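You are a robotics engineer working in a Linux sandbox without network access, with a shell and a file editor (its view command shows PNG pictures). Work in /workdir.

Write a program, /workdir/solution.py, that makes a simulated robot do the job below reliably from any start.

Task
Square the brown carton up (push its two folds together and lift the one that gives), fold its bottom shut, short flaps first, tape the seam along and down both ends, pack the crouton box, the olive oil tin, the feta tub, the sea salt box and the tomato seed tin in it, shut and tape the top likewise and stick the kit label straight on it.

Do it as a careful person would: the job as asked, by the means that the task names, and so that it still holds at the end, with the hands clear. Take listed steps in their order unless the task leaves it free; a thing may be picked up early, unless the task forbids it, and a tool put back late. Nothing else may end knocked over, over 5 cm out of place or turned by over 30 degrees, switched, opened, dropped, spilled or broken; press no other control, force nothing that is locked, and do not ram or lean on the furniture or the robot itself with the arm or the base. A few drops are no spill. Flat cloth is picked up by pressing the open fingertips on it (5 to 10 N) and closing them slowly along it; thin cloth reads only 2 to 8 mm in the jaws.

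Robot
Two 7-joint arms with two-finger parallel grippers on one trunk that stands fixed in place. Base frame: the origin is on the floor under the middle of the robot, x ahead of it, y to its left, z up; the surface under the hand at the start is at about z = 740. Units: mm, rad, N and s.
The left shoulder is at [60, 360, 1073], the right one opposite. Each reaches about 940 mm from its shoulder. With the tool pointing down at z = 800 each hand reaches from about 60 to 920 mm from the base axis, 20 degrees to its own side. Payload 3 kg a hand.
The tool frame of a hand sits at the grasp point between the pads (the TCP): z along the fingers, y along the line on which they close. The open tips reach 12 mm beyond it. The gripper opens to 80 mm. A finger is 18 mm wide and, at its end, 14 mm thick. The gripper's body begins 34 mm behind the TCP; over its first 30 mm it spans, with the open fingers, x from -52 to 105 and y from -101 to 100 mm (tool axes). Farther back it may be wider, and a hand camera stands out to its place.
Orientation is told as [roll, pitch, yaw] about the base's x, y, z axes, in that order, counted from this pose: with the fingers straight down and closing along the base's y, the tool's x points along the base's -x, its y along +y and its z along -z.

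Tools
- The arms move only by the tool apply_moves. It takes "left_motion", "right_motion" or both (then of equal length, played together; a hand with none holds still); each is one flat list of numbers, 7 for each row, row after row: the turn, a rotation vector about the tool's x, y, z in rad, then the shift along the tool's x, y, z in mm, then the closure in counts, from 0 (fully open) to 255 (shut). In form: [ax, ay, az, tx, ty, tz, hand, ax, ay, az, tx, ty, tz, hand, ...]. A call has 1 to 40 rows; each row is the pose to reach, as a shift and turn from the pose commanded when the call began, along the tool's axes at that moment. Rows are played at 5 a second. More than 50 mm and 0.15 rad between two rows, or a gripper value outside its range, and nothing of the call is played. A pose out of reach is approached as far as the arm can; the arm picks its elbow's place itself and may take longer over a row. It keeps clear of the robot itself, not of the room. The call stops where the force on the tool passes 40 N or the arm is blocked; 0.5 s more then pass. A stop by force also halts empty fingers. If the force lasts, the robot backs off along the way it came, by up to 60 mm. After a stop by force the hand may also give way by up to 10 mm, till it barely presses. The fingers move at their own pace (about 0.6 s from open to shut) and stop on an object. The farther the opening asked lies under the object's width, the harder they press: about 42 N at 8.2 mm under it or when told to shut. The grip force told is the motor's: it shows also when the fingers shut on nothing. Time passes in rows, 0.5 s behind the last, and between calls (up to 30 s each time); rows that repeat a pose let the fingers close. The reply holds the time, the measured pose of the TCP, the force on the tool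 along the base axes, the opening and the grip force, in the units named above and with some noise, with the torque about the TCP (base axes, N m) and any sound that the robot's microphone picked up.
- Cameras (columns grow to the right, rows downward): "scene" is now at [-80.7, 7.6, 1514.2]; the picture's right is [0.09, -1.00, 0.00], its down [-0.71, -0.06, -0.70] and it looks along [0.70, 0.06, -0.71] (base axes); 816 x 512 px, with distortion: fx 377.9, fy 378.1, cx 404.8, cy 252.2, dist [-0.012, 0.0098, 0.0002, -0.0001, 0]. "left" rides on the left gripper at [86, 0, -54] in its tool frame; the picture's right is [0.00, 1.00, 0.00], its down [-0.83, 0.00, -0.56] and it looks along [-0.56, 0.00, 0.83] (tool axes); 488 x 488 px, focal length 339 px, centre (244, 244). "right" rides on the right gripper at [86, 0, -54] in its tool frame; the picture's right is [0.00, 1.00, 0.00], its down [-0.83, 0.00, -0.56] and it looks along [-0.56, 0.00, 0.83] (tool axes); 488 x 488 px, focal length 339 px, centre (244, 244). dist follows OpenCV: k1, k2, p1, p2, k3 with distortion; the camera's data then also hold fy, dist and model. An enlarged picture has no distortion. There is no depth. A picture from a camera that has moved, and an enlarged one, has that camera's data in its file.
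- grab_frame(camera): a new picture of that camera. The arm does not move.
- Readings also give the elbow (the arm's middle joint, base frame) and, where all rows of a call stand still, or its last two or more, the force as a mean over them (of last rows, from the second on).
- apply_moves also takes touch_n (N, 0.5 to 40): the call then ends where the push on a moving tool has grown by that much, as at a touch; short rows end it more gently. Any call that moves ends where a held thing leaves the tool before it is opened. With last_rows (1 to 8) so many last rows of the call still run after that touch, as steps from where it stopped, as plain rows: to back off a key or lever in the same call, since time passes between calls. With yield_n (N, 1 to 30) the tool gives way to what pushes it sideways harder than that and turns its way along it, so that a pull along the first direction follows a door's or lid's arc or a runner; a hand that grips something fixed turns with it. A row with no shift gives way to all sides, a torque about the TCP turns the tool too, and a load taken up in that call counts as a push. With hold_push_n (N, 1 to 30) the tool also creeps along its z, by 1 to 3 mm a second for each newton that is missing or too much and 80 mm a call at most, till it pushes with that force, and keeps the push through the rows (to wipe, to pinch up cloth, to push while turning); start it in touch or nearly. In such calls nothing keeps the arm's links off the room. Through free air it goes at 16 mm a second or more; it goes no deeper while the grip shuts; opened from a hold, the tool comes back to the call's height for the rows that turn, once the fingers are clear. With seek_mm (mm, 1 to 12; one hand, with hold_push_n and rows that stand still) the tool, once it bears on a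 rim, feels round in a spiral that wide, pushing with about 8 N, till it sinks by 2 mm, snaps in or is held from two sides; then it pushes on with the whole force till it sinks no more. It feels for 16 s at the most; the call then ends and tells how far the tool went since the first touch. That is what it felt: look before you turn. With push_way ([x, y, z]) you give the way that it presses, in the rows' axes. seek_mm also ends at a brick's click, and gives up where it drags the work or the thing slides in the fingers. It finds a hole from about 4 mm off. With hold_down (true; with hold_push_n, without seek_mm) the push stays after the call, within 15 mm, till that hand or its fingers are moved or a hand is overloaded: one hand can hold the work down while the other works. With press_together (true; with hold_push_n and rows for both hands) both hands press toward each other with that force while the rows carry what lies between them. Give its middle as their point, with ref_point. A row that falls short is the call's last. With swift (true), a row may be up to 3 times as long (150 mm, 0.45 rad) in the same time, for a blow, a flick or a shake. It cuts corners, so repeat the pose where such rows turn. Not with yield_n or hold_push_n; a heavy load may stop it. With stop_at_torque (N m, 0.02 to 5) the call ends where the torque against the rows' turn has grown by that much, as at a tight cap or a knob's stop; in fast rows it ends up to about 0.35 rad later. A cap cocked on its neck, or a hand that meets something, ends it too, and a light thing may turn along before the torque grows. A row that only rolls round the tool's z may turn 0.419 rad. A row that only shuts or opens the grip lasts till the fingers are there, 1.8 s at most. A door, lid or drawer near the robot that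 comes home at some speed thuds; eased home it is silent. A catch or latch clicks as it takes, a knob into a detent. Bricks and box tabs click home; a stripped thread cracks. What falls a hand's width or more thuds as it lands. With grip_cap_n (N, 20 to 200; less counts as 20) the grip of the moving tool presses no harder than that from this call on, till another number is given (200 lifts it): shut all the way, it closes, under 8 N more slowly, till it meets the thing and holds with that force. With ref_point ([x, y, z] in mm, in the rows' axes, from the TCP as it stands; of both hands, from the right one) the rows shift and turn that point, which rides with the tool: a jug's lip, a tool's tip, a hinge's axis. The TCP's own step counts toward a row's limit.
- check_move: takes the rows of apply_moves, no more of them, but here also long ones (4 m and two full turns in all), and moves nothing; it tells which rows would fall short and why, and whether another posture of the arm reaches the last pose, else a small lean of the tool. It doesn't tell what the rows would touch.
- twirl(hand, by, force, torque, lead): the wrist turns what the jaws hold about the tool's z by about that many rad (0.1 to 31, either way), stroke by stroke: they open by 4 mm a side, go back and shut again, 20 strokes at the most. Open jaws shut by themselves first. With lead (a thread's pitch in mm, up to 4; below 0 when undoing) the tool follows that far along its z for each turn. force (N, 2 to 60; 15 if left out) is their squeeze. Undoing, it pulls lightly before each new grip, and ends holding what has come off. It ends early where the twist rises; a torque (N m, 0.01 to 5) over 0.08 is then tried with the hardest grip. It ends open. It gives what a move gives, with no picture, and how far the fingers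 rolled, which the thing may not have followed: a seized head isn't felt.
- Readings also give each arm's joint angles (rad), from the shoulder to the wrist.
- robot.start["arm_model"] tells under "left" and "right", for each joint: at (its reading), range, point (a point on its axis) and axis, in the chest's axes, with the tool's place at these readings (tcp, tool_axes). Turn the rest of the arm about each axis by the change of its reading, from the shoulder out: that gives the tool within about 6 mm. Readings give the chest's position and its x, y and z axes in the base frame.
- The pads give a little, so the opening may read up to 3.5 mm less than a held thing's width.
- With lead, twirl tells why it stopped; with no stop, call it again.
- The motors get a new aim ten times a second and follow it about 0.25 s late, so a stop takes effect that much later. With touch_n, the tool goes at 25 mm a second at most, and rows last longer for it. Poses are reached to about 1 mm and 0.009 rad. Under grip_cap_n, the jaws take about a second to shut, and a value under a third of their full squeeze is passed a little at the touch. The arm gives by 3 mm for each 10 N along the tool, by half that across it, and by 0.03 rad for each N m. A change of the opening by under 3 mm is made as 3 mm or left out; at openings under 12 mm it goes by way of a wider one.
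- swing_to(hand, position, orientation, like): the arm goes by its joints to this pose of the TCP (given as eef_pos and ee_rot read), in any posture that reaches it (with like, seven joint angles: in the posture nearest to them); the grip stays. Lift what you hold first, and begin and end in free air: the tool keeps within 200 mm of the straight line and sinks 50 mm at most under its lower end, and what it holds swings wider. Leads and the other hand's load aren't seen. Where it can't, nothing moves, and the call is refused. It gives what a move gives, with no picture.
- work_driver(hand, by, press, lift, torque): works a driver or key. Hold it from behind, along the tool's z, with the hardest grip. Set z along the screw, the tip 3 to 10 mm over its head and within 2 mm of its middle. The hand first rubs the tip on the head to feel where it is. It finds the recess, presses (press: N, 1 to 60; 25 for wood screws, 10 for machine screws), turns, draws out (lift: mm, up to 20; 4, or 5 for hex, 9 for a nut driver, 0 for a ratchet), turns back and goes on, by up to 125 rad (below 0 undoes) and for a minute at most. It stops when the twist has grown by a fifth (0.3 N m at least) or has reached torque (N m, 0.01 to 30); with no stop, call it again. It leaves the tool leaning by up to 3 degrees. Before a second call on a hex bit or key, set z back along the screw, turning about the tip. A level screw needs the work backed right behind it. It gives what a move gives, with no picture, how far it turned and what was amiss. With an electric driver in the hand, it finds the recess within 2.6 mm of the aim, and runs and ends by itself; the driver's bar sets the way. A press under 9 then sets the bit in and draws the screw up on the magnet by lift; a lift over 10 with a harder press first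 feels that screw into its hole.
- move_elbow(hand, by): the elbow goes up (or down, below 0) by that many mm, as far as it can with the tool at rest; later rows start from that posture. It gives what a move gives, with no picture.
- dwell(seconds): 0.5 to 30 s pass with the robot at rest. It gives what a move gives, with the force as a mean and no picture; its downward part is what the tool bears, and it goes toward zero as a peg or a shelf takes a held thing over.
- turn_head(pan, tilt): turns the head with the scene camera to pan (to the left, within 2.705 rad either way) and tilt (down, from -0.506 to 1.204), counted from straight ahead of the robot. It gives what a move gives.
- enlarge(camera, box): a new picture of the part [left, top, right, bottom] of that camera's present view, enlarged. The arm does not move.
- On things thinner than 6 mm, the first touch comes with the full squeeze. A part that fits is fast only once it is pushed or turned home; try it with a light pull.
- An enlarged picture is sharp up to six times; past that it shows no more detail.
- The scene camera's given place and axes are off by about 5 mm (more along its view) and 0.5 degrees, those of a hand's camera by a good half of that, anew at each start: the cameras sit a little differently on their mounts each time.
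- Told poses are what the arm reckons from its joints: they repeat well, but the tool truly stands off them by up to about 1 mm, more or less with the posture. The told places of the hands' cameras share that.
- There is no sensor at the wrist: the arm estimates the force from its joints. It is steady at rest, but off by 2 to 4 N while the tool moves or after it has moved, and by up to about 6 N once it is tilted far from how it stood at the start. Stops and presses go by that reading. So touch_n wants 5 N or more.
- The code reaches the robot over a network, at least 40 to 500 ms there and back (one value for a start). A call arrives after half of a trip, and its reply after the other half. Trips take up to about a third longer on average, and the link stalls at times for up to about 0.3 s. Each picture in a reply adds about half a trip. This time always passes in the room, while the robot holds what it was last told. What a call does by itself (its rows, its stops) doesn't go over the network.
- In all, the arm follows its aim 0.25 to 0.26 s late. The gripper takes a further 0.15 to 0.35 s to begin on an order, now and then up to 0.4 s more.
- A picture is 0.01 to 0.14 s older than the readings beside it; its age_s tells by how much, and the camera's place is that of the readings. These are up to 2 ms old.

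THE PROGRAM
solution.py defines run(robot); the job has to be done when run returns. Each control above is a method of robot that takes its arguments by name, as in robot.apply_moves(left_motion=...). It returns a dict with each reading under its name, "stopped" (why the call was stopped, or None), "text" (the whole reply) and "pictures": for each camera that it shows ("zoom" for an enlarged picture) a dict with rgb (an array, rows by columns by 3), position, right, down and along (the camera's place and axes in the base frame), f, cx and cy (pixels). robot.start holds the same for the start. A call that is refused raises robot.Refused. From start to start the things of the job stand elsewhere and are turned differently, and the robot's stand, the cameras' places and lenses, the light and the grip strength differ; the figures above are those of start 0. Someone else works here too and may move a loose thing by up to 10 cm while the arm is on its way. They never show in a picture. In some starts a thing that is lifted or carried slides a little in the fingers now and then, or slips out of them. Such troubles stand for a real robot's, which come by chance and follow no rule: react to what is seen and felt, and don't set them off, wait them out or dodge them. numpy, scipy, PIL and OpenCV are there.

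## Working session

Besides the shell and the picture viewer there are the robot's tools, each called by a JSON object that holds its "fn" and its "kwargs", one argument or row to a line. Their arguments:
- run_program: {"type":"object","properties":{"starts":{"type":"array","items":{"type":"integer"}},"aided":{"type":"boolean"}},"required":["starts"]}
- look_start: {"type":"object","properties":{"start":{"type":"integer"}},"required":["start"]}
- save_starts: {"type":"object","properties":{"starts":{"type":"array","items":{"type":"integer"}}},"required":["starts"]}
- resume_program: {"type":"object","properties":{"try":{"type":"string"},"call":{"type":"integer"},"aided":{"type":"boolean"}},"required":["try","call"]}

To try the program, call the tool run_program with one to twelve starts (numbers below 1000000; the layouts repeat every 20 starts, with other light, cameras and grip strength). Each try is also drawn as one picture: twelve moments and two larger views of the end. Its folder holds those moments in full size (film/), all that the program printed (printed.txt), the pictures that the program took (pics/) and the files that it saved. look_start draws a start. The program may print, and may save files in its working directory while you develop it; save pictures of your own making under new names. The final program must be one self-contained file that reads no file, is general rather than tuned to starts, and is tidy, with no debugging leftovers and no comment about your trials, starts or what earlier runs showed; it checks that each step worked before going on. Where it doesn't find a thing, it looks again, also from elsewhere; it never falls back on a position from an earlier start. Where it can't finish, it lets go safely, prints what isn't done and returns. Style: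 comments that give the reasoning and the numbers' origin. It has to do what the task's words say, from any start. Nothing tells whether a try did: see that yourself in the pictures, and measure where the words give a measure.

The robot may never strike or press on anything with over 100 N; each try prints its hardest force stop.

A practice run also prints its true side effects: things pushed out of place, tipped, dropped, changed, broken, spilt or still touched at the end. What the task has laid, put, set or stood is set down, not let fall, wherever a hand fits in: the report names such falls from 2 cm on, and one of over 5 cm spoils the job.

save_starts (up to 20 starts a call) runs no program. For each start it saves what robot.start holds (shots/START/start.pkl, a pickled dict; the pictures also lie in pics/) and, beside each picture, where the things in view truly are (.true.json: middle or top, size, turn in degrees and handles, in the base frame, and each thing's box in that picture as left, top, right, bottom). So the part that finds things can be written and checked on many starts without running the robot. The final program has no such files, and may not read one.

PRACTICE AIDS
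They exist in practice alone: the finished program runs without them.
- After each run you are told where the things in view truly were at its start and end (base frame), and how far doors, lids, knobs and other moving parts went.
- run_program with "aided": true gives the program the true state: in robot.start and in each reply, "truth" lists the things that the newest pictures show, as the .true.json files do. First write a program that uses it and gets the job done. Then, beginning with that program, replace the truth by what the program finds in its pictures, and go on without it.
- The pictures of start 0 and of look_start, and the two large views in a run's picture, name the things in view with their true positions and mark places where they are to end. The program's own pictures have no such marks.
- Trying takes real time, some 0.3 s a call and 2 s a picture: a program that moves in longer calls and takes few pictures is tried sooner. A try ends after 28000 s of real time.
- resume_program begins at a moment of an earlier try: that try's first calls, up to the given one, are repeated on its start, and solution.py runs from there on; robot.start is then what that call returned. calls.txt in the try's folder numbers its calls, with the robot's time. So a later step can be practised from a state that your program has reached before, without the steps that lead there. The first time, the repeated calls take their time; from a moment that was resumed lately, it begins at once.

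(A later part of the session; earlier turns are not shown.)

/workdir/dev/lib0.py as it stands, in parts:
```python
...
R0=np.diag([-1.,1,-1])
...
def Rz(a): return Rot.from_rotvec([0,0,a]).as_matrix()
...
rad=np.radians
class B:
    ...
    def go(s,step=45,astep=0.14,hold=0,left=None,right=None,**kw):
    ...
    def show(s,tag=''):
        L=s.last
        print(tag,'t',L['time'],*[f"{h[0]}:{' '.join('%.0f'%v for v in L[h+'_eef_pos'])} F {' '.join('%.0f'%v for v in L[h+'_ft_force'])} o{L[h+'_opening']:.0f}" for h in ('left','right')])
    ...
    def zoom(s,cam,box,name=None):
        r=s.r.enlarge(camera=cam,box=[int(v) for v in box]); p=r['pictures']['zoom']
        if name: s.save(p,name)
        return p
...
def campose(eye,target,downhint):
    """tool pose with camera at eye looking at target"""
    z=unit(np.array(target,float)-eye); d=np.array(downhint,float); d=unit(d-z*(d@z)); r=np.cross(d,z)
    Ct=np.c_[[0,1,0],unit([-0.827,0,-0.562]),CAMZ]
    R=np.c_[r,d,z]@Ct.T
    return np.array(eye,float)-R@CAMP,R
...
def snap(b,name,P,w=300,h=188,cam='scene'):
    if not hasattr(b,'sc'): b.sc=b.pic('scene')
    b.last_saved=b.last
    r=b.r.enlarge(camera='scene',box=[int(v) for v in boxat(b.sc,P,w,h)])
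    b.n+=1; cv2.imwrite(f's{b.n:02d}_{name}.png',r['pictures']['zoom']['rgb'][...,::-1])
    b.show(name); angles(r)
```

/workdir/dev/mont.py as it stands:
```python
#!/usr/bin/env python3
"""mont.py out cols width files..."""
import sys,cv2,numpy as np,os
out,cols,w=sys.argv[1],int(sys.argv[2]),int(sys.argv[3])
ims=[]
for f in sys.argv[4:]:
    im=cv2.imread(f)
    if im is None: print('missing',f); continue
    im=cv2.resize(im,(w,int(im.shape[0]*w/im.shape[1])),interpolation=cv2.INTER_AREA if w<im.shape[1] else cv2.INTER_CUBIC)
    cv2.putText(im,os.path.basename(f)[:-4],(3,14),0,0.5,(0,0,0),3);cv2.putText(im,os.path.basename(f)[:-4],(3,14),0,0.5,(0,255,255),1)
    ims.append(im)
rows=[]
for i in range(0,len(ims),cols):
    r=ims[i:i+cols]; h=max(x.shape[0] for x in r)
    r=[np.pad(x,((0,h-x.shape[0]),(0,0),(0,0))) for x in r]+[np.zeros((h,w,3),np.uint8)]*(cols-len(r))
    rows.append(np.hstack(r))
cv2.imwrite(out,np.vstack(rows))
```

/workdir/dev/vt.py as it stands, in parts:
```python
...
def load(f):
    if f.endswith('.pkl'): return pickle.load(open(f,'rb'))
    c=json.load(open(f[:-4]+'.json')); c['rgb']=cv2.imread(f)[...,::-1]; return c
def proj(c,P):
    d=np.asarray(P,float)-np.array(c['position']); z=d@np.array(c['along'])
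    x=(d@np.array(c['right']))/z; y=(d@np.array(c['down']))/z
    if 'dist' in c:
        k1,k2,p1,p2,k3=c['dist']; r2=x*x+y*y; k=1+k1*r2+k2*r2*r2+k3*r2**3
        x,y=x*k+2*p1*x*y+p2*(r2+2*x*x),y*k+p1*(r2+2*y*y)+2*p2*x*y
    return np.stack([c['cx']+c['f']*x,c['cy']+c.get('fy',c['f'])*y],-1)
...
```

View /tmp/a.png

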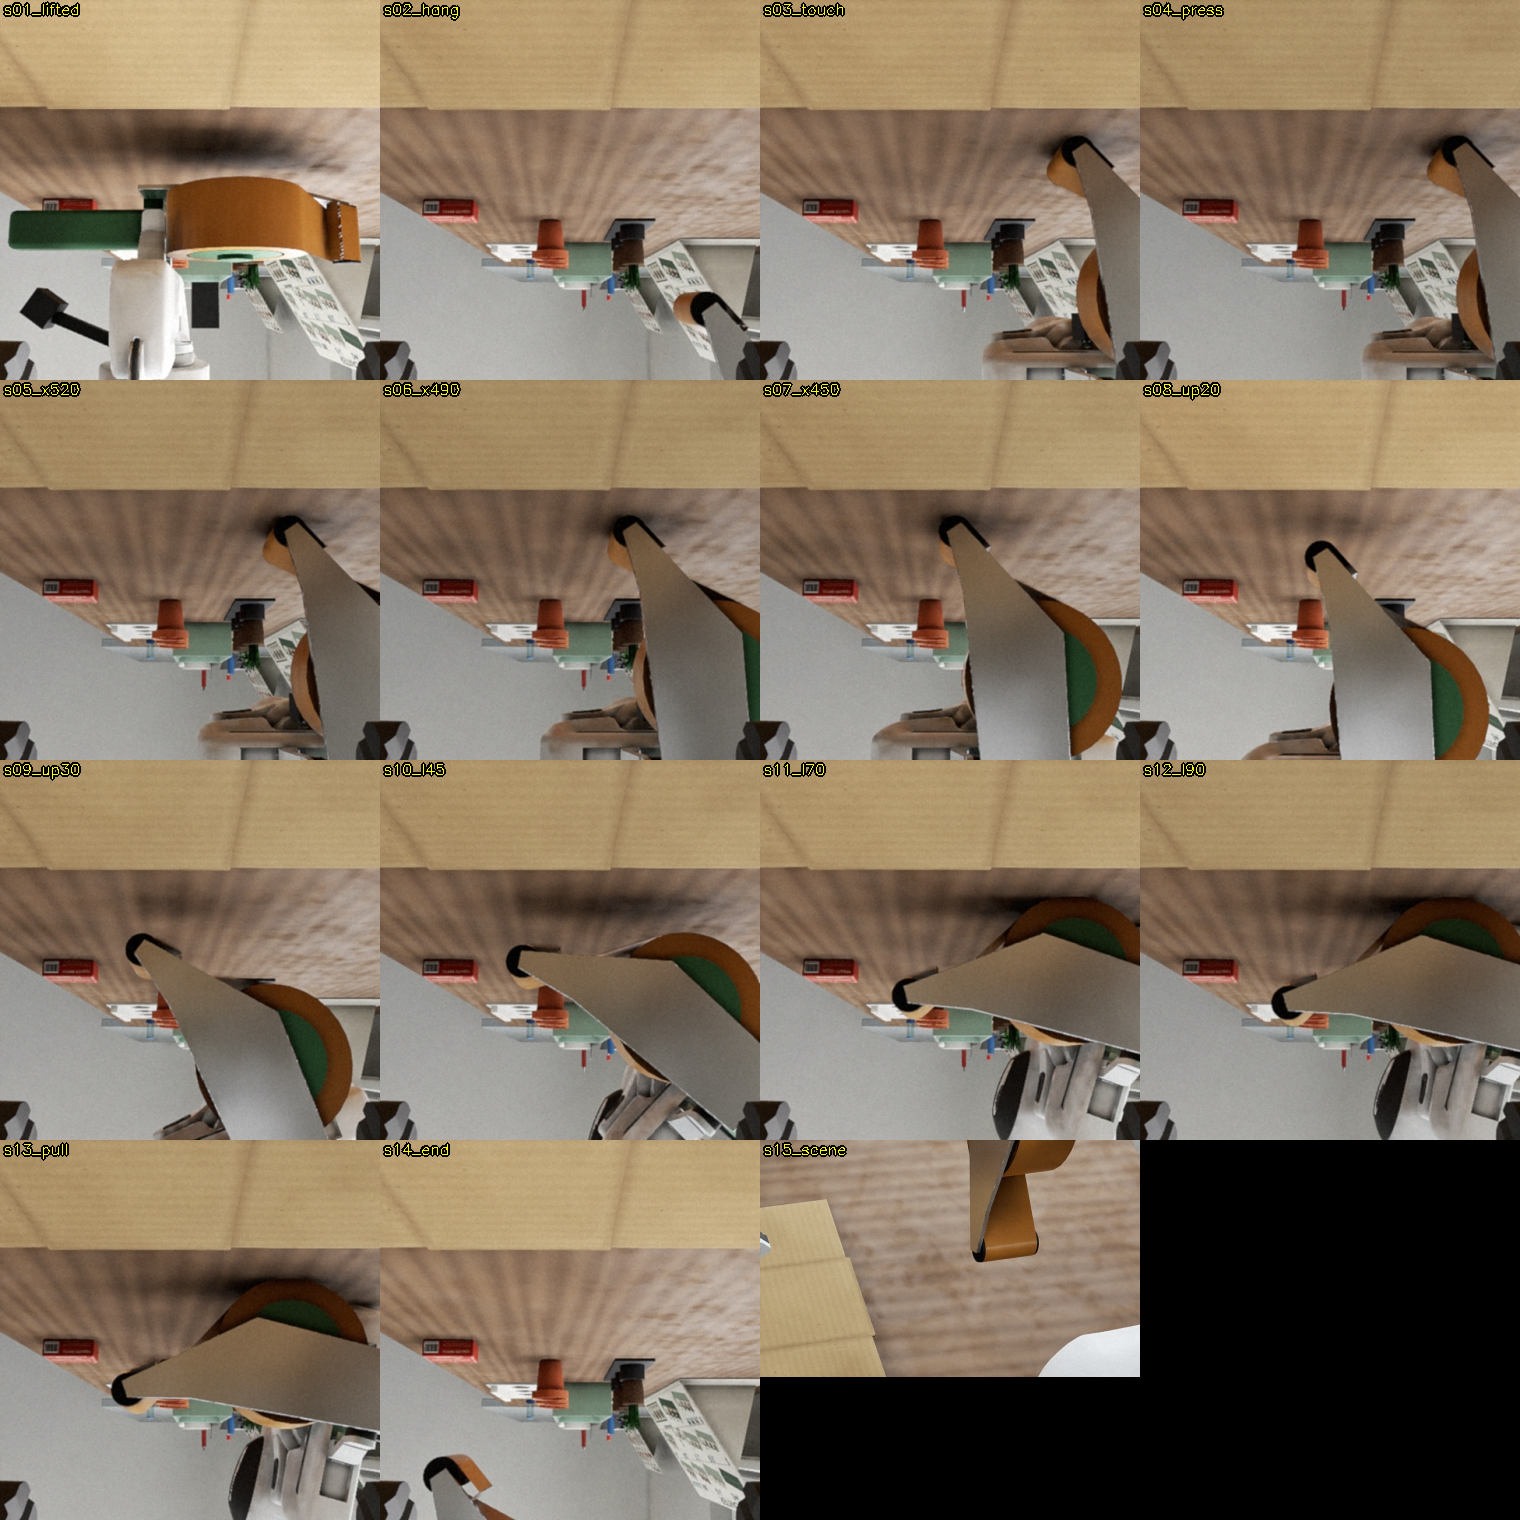

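```bash
cd /workdir; cat > dev/e8.py <<'EOF'
def run(robot):
    b=B(robot)
    G0=Rz(rad(2)); O=np.array([594.7,-449.7,769.])
    gp=np.array([-173.6,34.8,0])
    b.go(right=([420,-421,900],G0@R0,0))
    b.go(right=(O+G0@gp,G0@R0,100),step=20,hold=2)
    b.go(right=(None,None,255),hold=4)
    def gun(o,lean):
        a=np.array([np.sin(lean),0,-np.cos(lean)]); k=np.array([0,-1,0.]); G=np.c_[a,np.cross(k,a),k]
        return np.array(o)+G@gp,G@R0,255
    b.go(right=([420,-421,800],None),step=8)
    Y=-170
    p,R=campose(np.array([450,130,900.]),[450,Y,770],[0,0,1])
    b.go(left=(p+[0,0,100],R)); b.go(left=(p,R))
    def v(n):
        b.show(n); print('     T',b.last['right_torque'],[l for l in b.last['text'].split('\n') if 'sound' in l or 'hear' in l]); b.n+=1; b.zoom('left',[94,160,394,330],f's{b.n:02d}_{n}')
    b.go(right=([420,-421,1050],None))
    b.go(right=(None,Rz(rad(-90))@R0))
    b.go(right=gun([530,Y,860],rad(0)),hold=3)
    b.go(right=gun([530,Y,775],rad(0)),step=20)
    b.go(right=gun([530,Y,745],rad(0)),step=2,touch_n=6); v('touch')
    z=(b.cmd['right'][0]-gun([0,0,0],0)[0])[2]; print('z',z)
    b.go(right=gun([530,Y,z-1.5],rad(0)),step=2,hold=2); v('press')
    for x in (510,480): b.go(right=gun([x,Y,z-1.5],rad(0)),step=5,hold=2); v(f'x{x}')
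    b.go(right=gun([480,Y,z-1.5],rad(-38)),step=5,astep=0.04,hold=2); v('lean')
    b.go(right=gun([440,Y,z-1.5],rad(-38)),step=5,astep=0.04,hold=2); v('lean440')
    b.go(right=gun([400,Y,z-1.5],rad(20)),step=5,astep=0.04,hold=2); v('lean400')
    b.go(right=gun([390,Y,z+20],rad(0)),step=4,hold=2); v('up20')
    b.go(right=gun([370,Y,z+30],rad(-20)),step=4,astep=0.04,hold=2); v('up30')
    b.go(right=gun([360,Y,z+40],rad(-45)),step=4,astep=0.04,hold=2); v('l45')
    b.go(right=gun([360,Y,z+130],rad(0)),step=10,hold=2); v('end')
    snap(b,'scene',[450,Y,760],150,94)
EOF
cat dev/lib0.py dev/e8.py > solution.py
```

```text
(no output)
```

{"fn": "run_program", "kwargs": {
  "starts": [4],
  "aided": true
}}

```text
start 4: the program ran to its end; ended at 66 s after 35 calls; force stops 0; side effects: kit gun is still touched; picture: runs/010_start4/film.png
truly, at the start (base frame, mm): crouton box middle [308.0, 208.0, 760.0], turned 171.0 degrees; brown carton inside top [374.0, 5.0, 828.0], turned -90.0 degrees; olive oil tin middle [323.0, 390.0, 756.0], turned 52.0 degrees; feta tub middle [449.0, 220.0, 758.0], turned -157.0 degrees; sea salt box middle [461.0, 337.0, 756.0], turned -136.0 degrees; tomato seed tin middle [303.0, -574.0, 751.0], turned -4.0 degrees; kit label middle [554.0, 250.0, 815.0], turned -90.0 degrees; leaflet middle [793.0, -110.0, 873.0], turned -90.0 degrees; brown carton back top flap middle [513.0, -165.0, 752.0], turned to 0.0 degrees (shut 90.0, open 0.0); label feeder middle [580.0, 250.0, 777.0], turned -90.0 degrees; brown carton back wall middle [419.0, -165.0, 752.0], turned to 178.0 degrees (shut 90.0, open 0.0); brown carton front top flap middle [513.0, 5.0, 742.0], turned to 0.0 degrees (shut 90.0, open 0.0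); brown carton left top flap middle [509.0, 40.0, 749.0], turned to 0.0 degrees (shut 90.0, open 0.0); brown carton left wall middle [419.0, 40.0, 749.0], turned to 2.0 degrees (shut 90.0, open 0.0); green tape gun middle [448.0, -406.0, 769.0], turned 2.0 degrees; brown carton back bottom flap middle [325.0, -165.0, 752.0], turned to 0.0 degrees (shut 90.0, open 0.0)
truly, at the end (base frame, mm): crouton box middle [308.0, 208.0, 760.0], turned 171.0 degrees; brown carton inside top [308.0, 10.0, 828.0], turned -90.0 degrees; olive oil tin middle [323.0, 390.0, 756.0], turned 52.0 degrees; feta tub middle [449.0, 220.0, 758.0], turned -157.0 degrees; sea salt box middle [461.0, 337.0, 756.0], turned -136.0 degrees; tomato seed tin middle [303.0, -574.0, 751.0], turned -4.0 degrees; kit label middle [554.0, 250.0, 815.0], turned -90.0 degrees; green tape gun middle [408.0, -168.0, 1037.0], turned 162.0 degrees; brown carton left top flap middle [442.0, 45.0, 749.0], turned to 0.0 degrees (shut 90.0, open 0.0); brown carton front top flap middle [446.0, 10.0, 742.0], turned to -0.0 degrees (shut 90.0, open 0.0); brown carton left wall middle [352.0, 45.0, 749.0], turned to 2.0 degrees (shut 90.0, open 0.0); brown carton back top flap middle [446.0, -160.0, 751.0], turned to 0.3 degrees (shut 90.0, open 0.0); brown carton left bottom flap middle [262.0, 45.0, 749.0], turned to 0.0 degrees (shut 90.0, open 0.0); brown carton front bottom flap middle [258.0, 10.0, 742.0], turned to -0.0 degrees (shut 90.0, open 0.0); brown carton back wall middle [352.0, -160.0, 752.0], turned to 178.0 degrees (shut 90.0, open 0.0); label feeder middle [580.0, 250.0, 777.0], turned -90.0 degrees
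truly, parts that move: brown carton back top flap turns from 90 (shut) to 0 (open) degrees: 0 at the start, 0 to 0.4 on the way, 0.3 at the end; brown carton back wall turns from 90 (shut) to 0 (open) degrees: 178 at the start, 178 to 178 on the way, 178 at the end; brown carton front top flap turns from 90 (shut) to 0 (open) degrees: 0 at the start, 0 to 0 on the way, -0 at the end; brown carton left top flap turns from 90 (shut) to 0 (open) degrees: 0 at the start, 0 to 0 on the way, 0 at the end; brown carton left wall turns from 90 (shut) to 0 (open) degrees: 2 at the start, 2 to 2 on the way, 2 at the end; brown carton back bottom flap turns from 90 (shut) to 0 (open) degrees: 0 at the start, 0 to 0 on the way, 0 at the end; brown carton left bottom flap turns from 90 (shut) to 0 (open) degrees: 0 at the start, 0 to 0 on the way, 0 at the end; brown carton front bottom flap turns from 90 (shut) to 0 (open) degrees: 0 at the start, 0 to 0 on the way, -0 at the end
STOP stopped in row 11 (right hand): the force on the tool changed by as much as was asked; the commanded pose now lies on the row's line, as far along as the tool got
touch t 24.7 l:450 29 901 F -1 -1 1 o80 r:565 -171 933 F 1 -2 -3 o22
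     T [-0.14, -0.03, 0.33] []
z 759.5
press t 26.0 l:450 29 901 F -1 -1 1 o80 r:565 -170 932 F 3 -3 2 o22
     T [-0.06, -0.05, 0.48] []
x510 t 27.9 l:450 29 901 F -1 -1 1 o80 r:544 -170 933 F 4 -4 2 o22
     T [0.08, 0.05, 0.46] []
x480 t 30.2 l:450 29 901 F -1 -1 1 o80 r:515 -170 933 F 3 -4 2 o22
     T [0.09, 0.17, 0.48] []
lean t 36.1 l:450 29 901 F -0 -1 1 o80 r:614 -170 873 F 1 -4 -4 o22
     T [0.04, 0.07, 0.52] []
lean440 t 38.8 l:450 29 901 F -0 -1 1 o80 r:574 -170 874 F 6 -5 1 o22
     T [0.18, 0.43, 0.56] []
lean400 t 48.8 l:450 29 901 F -2 -2 2 o80 r:373 -170 932 F 2 -4 -7 o25
     T [0.23, 0.16, 0.44] []
up20 t 52.7 l:450 29 901 F -2 -2 0 o80 r:424 -170 952 F 2 -4 -6 o24
     T [0.01, -0.05, 0.43] []
up30 t 56.1 l:450 29 901 F -3 -2 0 o80 r:462 -170 940 F 1 -4 -4 o24
     T [-0.21, -0.07, 0.36] []
l45 t 60.4 l:450 29 900 F -3 -2 1 o80 r:507 -169 897 F 4 -3 -5 o23
     T [-0.12, -0.12, 0.77] []
end t 65.7 l:450 29 901 F -0 -0 0 o80 r:394 -170 1062 F 2 -5 -5 o23
     T [-0.03, -0.03, 0.47] []
scene t 65.7 l:450 29 901 F -0 -0 0 o80 r:394 -170 1062 F 2 -5 -5 o23
     bw=178; lw=2
```

```bash
cd /workdir/runs/010*; ../../dev/mont.py /tmp/a.png 4 380 s[0-9]*.png
```

```text
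(no output)
```

View /tmp/a.png

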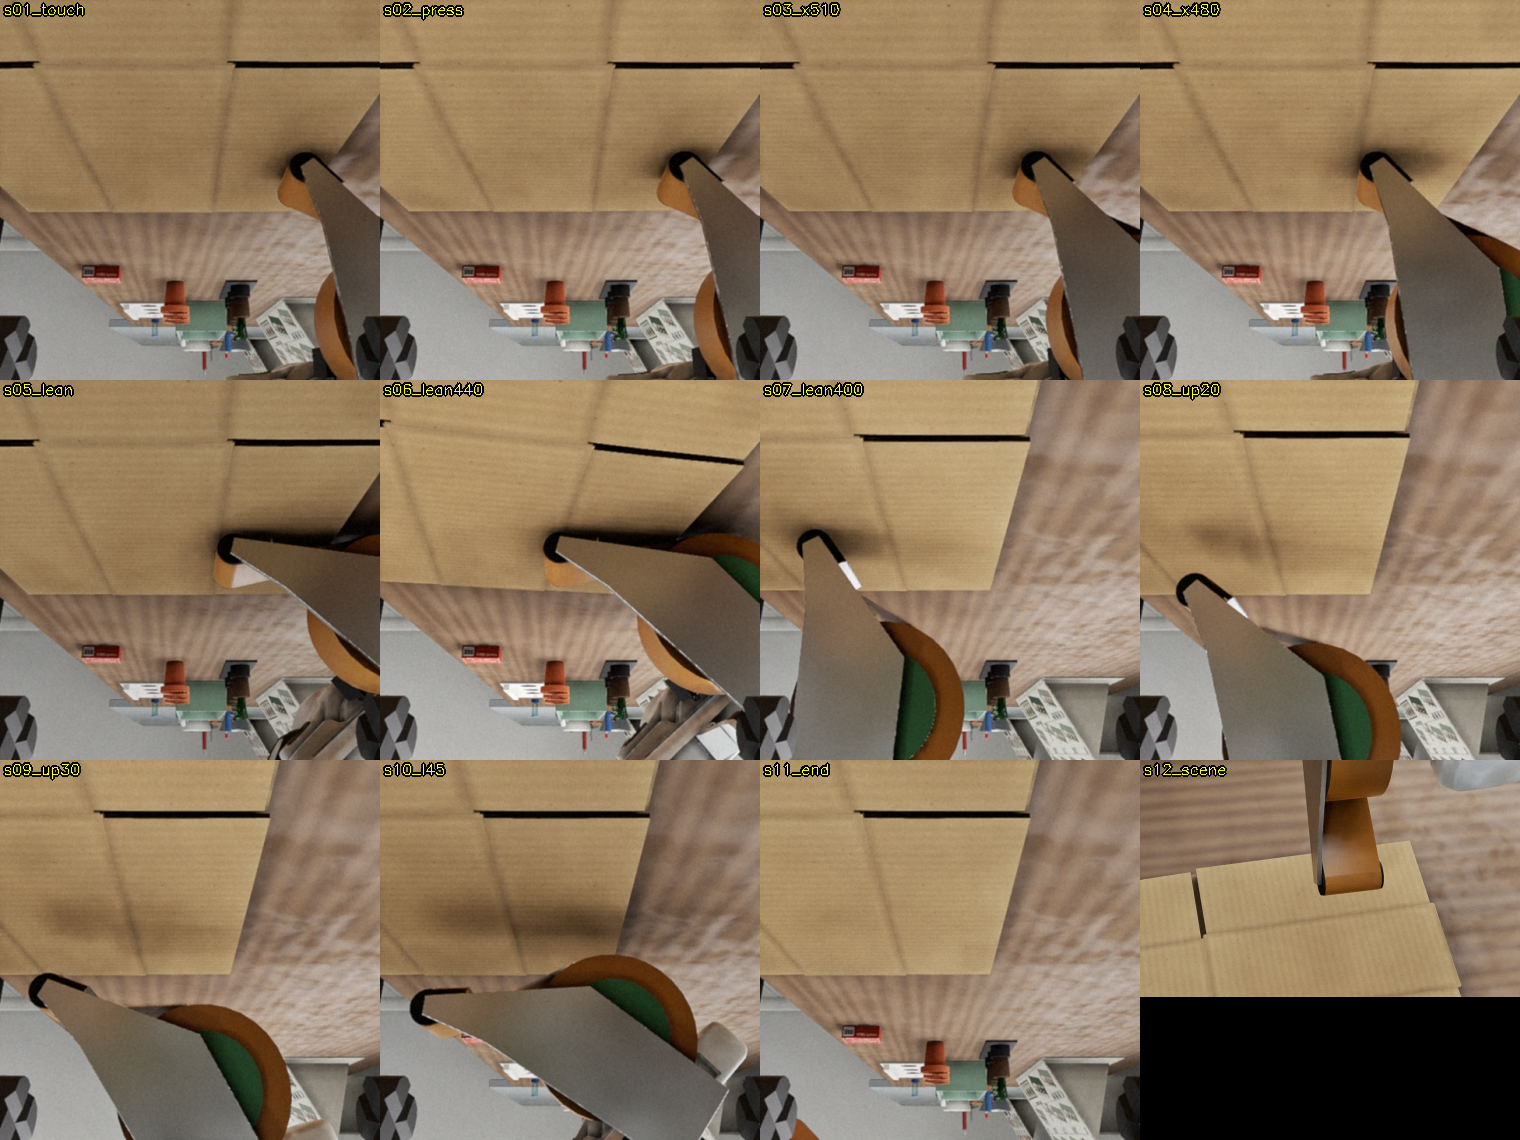

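```bash
cd /workdir
cat > dev/kin.py <<'EOF'
import numpy as np
from scipy.spatial.transform import Rotation as Rot
def rodr(w,a):
    K=np.array([[0,-w[2],w[1]],[w[2],0,-w[0]],[-w[1],w[0],0]]); return np.eye(3)+np.sin(a)*K+(1-np.cos(a))*K@K
class Arm:
    def __init__(s,start,h):
        m=start['arm_model'][h]; C=np.array(start['chest axes']).T; c=np.array(start['chest position'])
        s.h=h; s.q0=np.array(m['at']); s.lim=np.array(m['range'])
        s.P=np.array(m['point'])@C.T+c; s.W=np.array(m['axis'])@C.T; s.W/=np.linalg.norm(s.W,axis=1)[:,None]
        s.tcp=C@np.array(m['tcp'])+c; s.T=C@np.array(m['tool_axes']).T
        P,W=s.P,s.W; S=[]
        def add(l,p,r): S.append((l,p,r))
        up=P[2]-P[1]; up/=np.linalg.norm(up)
        add(1,P[1],95)
        for t in (120,190,250): add(2,P[1]+up*t,62)
        for t in (-55,0,55): add(3,P[3]+W[3]*t,58)
        fw=W[4]*np.sign(W[4]@(P[4]-P[3]))
        sd=W[5]*(-1 if h=='left' else 1)*s.__class__.SIDE
        for t in (290,230): add(4,P[4]-fw*t,60)
        add(4,P[4]-fw*170+sd*35,52)
        for t in (120,70): add(4,P[4]-fw*t+sd*80,42)
        add(4,P[4]+sd*40,54); add(4,P[4]+sd*76,54)
        add(5,P[4]-sd*5,50)
        z=s.T[:,2]
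        for t in (-240,-207,-175): add(5,s.tcp+z*t,48)
        add(6,s.tcp+z*-140,46)
        s.S=S
    SIDE=1
    def fk(s,q):
        R=np.eye(3); t=np.zeros(3); out=[]
        for i in range(7):
            Ri=rodr(s.W[i],q[i]-s.q0[i]); t=t+R@(s.P[i]-Ri@s.P[i]); R=R@Ri; out.append((R,t))
        return out
    def tool(s,q):
        R,t=s.fk(q)[-1]; return R@s.tcp+t,R@s.T
    def spheres(s,q):
        F=s.fk(q); return np.array([list(F[l][0]@p+F[l][1])+[r] for l,p,r in s.S])
    def ik(s,p,R,q,iters=60,pull=0.05):
        q=np.array(q,float); mid=s.lim.mean(1); half=(s.lim[:,1]-s.lim[:,0])/2
        for it in range(iters):
            F=s.fk(q); tp=F[6][0]@s.tcp+F[6][1]; tR=F[6][0]@s.T
            e=np.r_[(p-tp)/300,Rot.from_matrix(R@tR.T).as_rotvec()]
            W=np.array([F[i][0]@s.W[i] for i in range(7)]); P=np.array([F[i][0]@s.P[i]+F[i][1] for i in range(7)])
            J=np.r_[np.cross(W,tp-P).T/300,W.T]
            Ji=J.T@np.linalg.inv(J@J.T+1e-4*np.eye(6))
            g=-((q-mid)/half)**5*pull*(it<iters-8)
            dq=Ji@e+(np.eye(7)-Ji@J)@g
            q=np.clip(q+dq*min(1,0.3/(np.abs(dq).max()+1e-9)),s.lim[:,0],s.lim[:,1])
        return q,np.linalg.norm(e[:3])*300,np.linalg.norm(e[3:])
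EOF
cd dev; python3 -c "
from vt import *; from kin import *
ims=[]
for i in (0,9):
  s=pickle.load(open(f'../shots/{i}/start.pkl','rb')); c=s['pictures']['scene']; im=np.ascontiguousarray(c['rgb'][...,::-1])
  for h in ('left','right'):
    a=Arm(s,h)
    for S in a.spheres(a.q0):
        z=(S[:3]-c['position'])@c['along']
        if z>150: cv2.circle(im,tuple(proj(c,S[:3]).astype(int)),int(S[3]*c['f']/z),(0,0,255),1)
  ims.append(im[:330])
cv2.imwrite('/tmp/a.png',np.vstack(ims))
"
```

```text
(no output)
```

View /tmp/a.png

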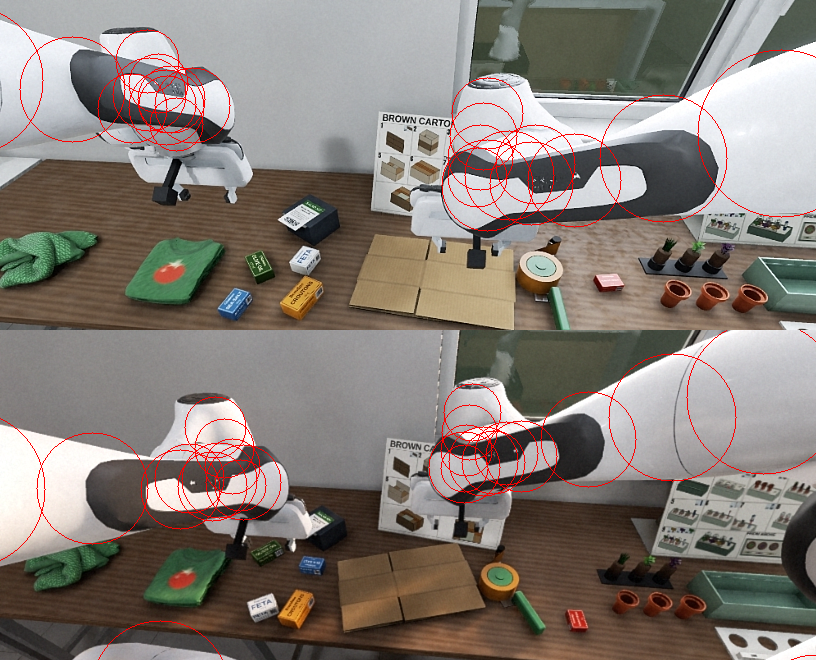

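```bash
cd /workdir; ls; cat dev/lib0.py; cat dev/e6.py
```

```text
dev
pics
runs
shots
solution.py
start0
import numpy as np, cv2, json, pickle
from scipy.spatial.transform import Rotation as Rot, Slerp
R0=np.diag([-1.,1,-1])
def rpy2R(r): return Rot.from_euler('xyz',r).as_matrix()@R0
def R2rpy(R): return Rot.from_matrix(R@R0).as_euler('xyz')
def Rz(a): return Rot.from_rotvec([0,0,a]).as_matrix()
def Rx(a): return Rot.from_rotvec([a,0,0]).as_matrix()
def Ry(a): return Rot.from_rotvec([0,a,0]).as_matrix()
def unit(v): v=np.asarray(v,float); return v/np.linalg.norm(v)
def frame(z,x):
    z=unit(z); x=np.asarray(x,float); x=unit(x-z*(x@z)); return np.c_[x,np.cross(z,x),z]
rad=np.radians
class B:
    def __init__(s,robot):
        s.r=robot; s.last=robot.start; s.cmd={}; s.g={}
        for h in ('left','right'):
            s.cmd[h]=s.pose(h); s.g[h]=0 if s.last[h+'_opening']>78 else 255
        s.n=0
    def pose(s,h): return np.array(s.last[h+'_eef_pos'],float), rpy2R(s.last[h+'_ee_rot'])
    def F(s,h): return np.array(s.last[h+'_ft_force'])
    def rows(s,h,poses):
        p0,Rc=s.cmd[h]; out=[]
        for p,R,g in poses:
            out+=list(Rot.from_matrix(Rc.T@R).as_rotvec())+list(Rc.T@(p-p0))+[g]
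        return [float(v) for v in out]
    def play(s,paths,**kw):
        n=len(next(iter(paths.values())))
        for i in range(0,n,40):
            a={h+'_motion':s.rows(h,P[i:i+40]) for h,P in paths.items()}
            s.last=s.r.apply_moves(**a,**kw)
            for h,P in paths.items():
                p,R,g=P[i:i+40][-1]; s.cmd[h]=(p,R); s.g[h]=g
            if s.last['stopped']:
                print('STOP',s.last['stopped'])
                for h in paths: s.cmd[h]=s.pose(h)
                break
        return s.last
    def go(s,step=45,astep=0.14,hold=0,left=None,right=None,**kw):
        T={h:t for h,t in (('left',left),('right',right)) if t is not None}
        n=1; TT={}
        for h,t in T.items():
            p=np.array(t[0],float) if t[0] is not None else s.cmd[h][0]
            R=t[1] if len(t)>1 and t[1] is not None else s.cmd[h][1]
            g=t[2] if len(t)>2 else s.g[h]
            TT[h]=(p,R,g)
            rv=Rot.from_matrix(s.cmd[h][1].T@R).as_rotvec()
            n=max(n,int(np.ceil(np.linalg.norm(p-s.cmd[h][0])/step)),int(np.ceil(np.linalg.norm(rv)/astep)))
        paths={}
        for h,(p,R,g) in TT.items():
            p0,Rc=s.cmd[h]; rv=Rot.from_matrix(Rc.T@R).as_rotvec()
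            paths[h]=[(p0+(p-p0)*k/n,Rc@Rot.from_rotvec(rv*k/n).as_matrix(),g) for k in range(1,n+1)]+[(p,R,g)]*hold
        return s.play(paths,**kw)
    def swing(s,h,p,R,like=None):
        kw={} if like is None else dict(like=[float(v) for v in like])
        s.last=s.r.swing_to(hand=h,position=[float(v) for v in p],orientation=[float(v) for v in R2rpy(R)],**kw)
        s.cmd[h]=s.pose(h)
    def show(s,tag=''):
        L=s.last
        print(tag,'t',L['time'],*[f"{h[0]}:{' '.join('%.0f'%v for v in L[h+'_eef_pos'])} F {' '.join('%.0f'%v for v in L[h+'_ft_force'])} o{L[h+'_opening']:.0f}" for h in ('left','right')])
    def pic(s,cam,name=None):
        r=s.r.grab_frame(camera=cam); p=r['pictures'][cam]
        if name: s.save(p,name)
        return p
    def zoom(s,cam,box,name=None):
        r=s.r.enlarge(camera=cam,box=[int(v) for v in box]); p=r['pictures']['zoom']
        if name: s.save(p,name)
        return p
    def save(s,p,name):
        cv2.imwrite(name+'.png',p['rgb'][...,::-1]); pickle.dump(p,open(name+'.pkl','wb'))
def proj(c,P):
    d=np.asarray(P,float)-np.array(c['position'])
    z=d@np.array(c['along'])
    return np.stack([c['cx']+c['f']*(d@np.array(c['right']))/z,c['cy']+c['f']*(d@np.array(c['down']))/z],-1)
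def boxat(c,P,w,h=None):
    u=proj(c,P); h=h or w; H,W=c['rgb'].shape[:2]
    x=np.clip(u[0]-w/2,0,W-w); y=np.clip(u[1]-h/2,0,H-h)
    return [x,y,x+w,y+h]
CAMP=np.array([86,0,-54.]); CAMZ=unit([-0.562,0,0.827])
def campose(eye,target,downhint):
    """tool pose with camera at eye looking at target"""
    z=unit(np.array(target,float)-eye); d=np.array(downhint,float); d=unit(d-z*(d@z)); r=np.cross(d,z)
    Ct=np.c_[[0,1,0],unit([-0.827,0,-0.562]),CAMZ]
    R=np.c_[r,d,z]@Ct.T
    return np.array(eye,float)-R@CAMP,R
def truth(r,name):
    T=r['truth']
    if isinstance(T,dict): T=T.get('things',T)
    for t in T:
        if t['name']==name: return t
def angles(b,tag=''):
    T=b.get('truth') or []
    if isinstance(T,dict): T=T.get('things',T)
    out=[]
    for t in T:
        if 'now' in t:
            if abs(t['now'])>0.5: out.append(''.join(w[0] for w in t['name'].split()[2:])+f"={t['now']:.0f}")
        elif t['name']=='brown carton': out.append(f"C {' '.join('%.0f'%v for v in t['centre'])} y{t['yaw']:.0f} t{t['tilt']}")
    print('   ',tag,'; '.join(sorted(out)))
def snap(b,name,P,w=300,h=188,cam='scene'):
    if not hasattr(b,'sc'): b.sc=b.pic('scene')
    b.last_saved=b.last
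    r=b.r.enlarge(camera='scene',box=[int(v) for v in boxat(b.sc,P,w,h)])
    b.n+=1; cv2.imwrite(f's{b.n:02d}_{name}.png',r['pictures']['zoom']['rgb'][...,::-1])
    b.show(name); angles(r)
def run(robot):
    b=B(robot)
    X=419
    C=[X,-80,830]
    def hand(side,phi,y,z,up):
        zz=np.array([0,-side*np.sin(phi),-np.cos(phi)])
        R=frame(zz,[0,side,0])
        inw=np.array([0,-side*np.cos(phi),np.sin(phi)])
        return np.array([X,y,z])-zz*(12-up)-inw*9,R,255
    L=lambda y,z,phi=10:hand(1,rad(phi),y,z,2); Rt=lambda y,z,phi=-12:hand(-1,rad(phi),y,z,9)
    yl,yr=125,-285
    b.go(left=L(yl+12,850),right=Rt(yr-12,850))
    b.go(left=L(yl+8,756),right=Rt(yr-8,761))
    b.go(left=L(yl+8,746),right=Rt(yr-8,751),step=3,hold=1)
    b.go(left=L(yl-2,746),right=Rt(yr+2,751),step=3,hold=1); b.show()
    def state(th,tau=None):
        tau=max(0,min(th-55,0.55*(th-25))) if tau is None else tau
        t,u=rad(th),rad(tau); Bz=745; By=-115
        sq=np.interp(th,[2,8,14,25,60,90],[2,4,3,0,-2,-3])
        A=np.array([By+240*np.cos(u),Bz+1+240*np.sin(u)]); Cc=np.array([By-170*np.cos(t-u),Bz+170*np.sin(t-u)])
        d=unit(A-Cc); A=A-d*sq; Cc=Cc+d*sq
        al=np.degrees(np.arctan2(-d[1],d[0]))
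        lp=np.interp(th-tau,[55,80],[10,28]); rp=np.interp(th,[0,50,90,130],[-12,-20,-5,15])
        return L(A[0],A[1],lp),Rt(Cc[0],Cc[1],rp)
    cur=[2]
    def to(th,tau=None):
        ths=np.linspace(cur[0],th,int(abs(th-cur[0])/2.5)+2)[1:]; cur[0]=th
        S=[state(t) for t in ths]; S+=S[-1:]*2
        b.play({'left':[s[0] for s in S],'right':[s[1] for s in S]})
        snap(b,f'th{th}',C)
    for th in (10,20,40,55,70,90,80,70,90,105,120,110,100,90): to(th)
    # lay on the front wall
    S=[state(90,tau) for tau in np.linspace(35,10,12)]
    b.play({'left':[s[0] for s in S],'right':[s[1] for s in S]}); snap(b,'laid',C)
    b.go(left=(b.cmd['left'][0]+[0,40,20],),right=(b.cmd['right'][0]+[0,-120,20],),step=8)
    b.go(left=(b.cmd['left'][0]+[0,100,200],),right=(b.cmd['right'][0]+[0,-100,100],))
    snap(b,'released',C)
    b.last=robot.dwell(seconds=15)
    snap(b,'released20',C)
```

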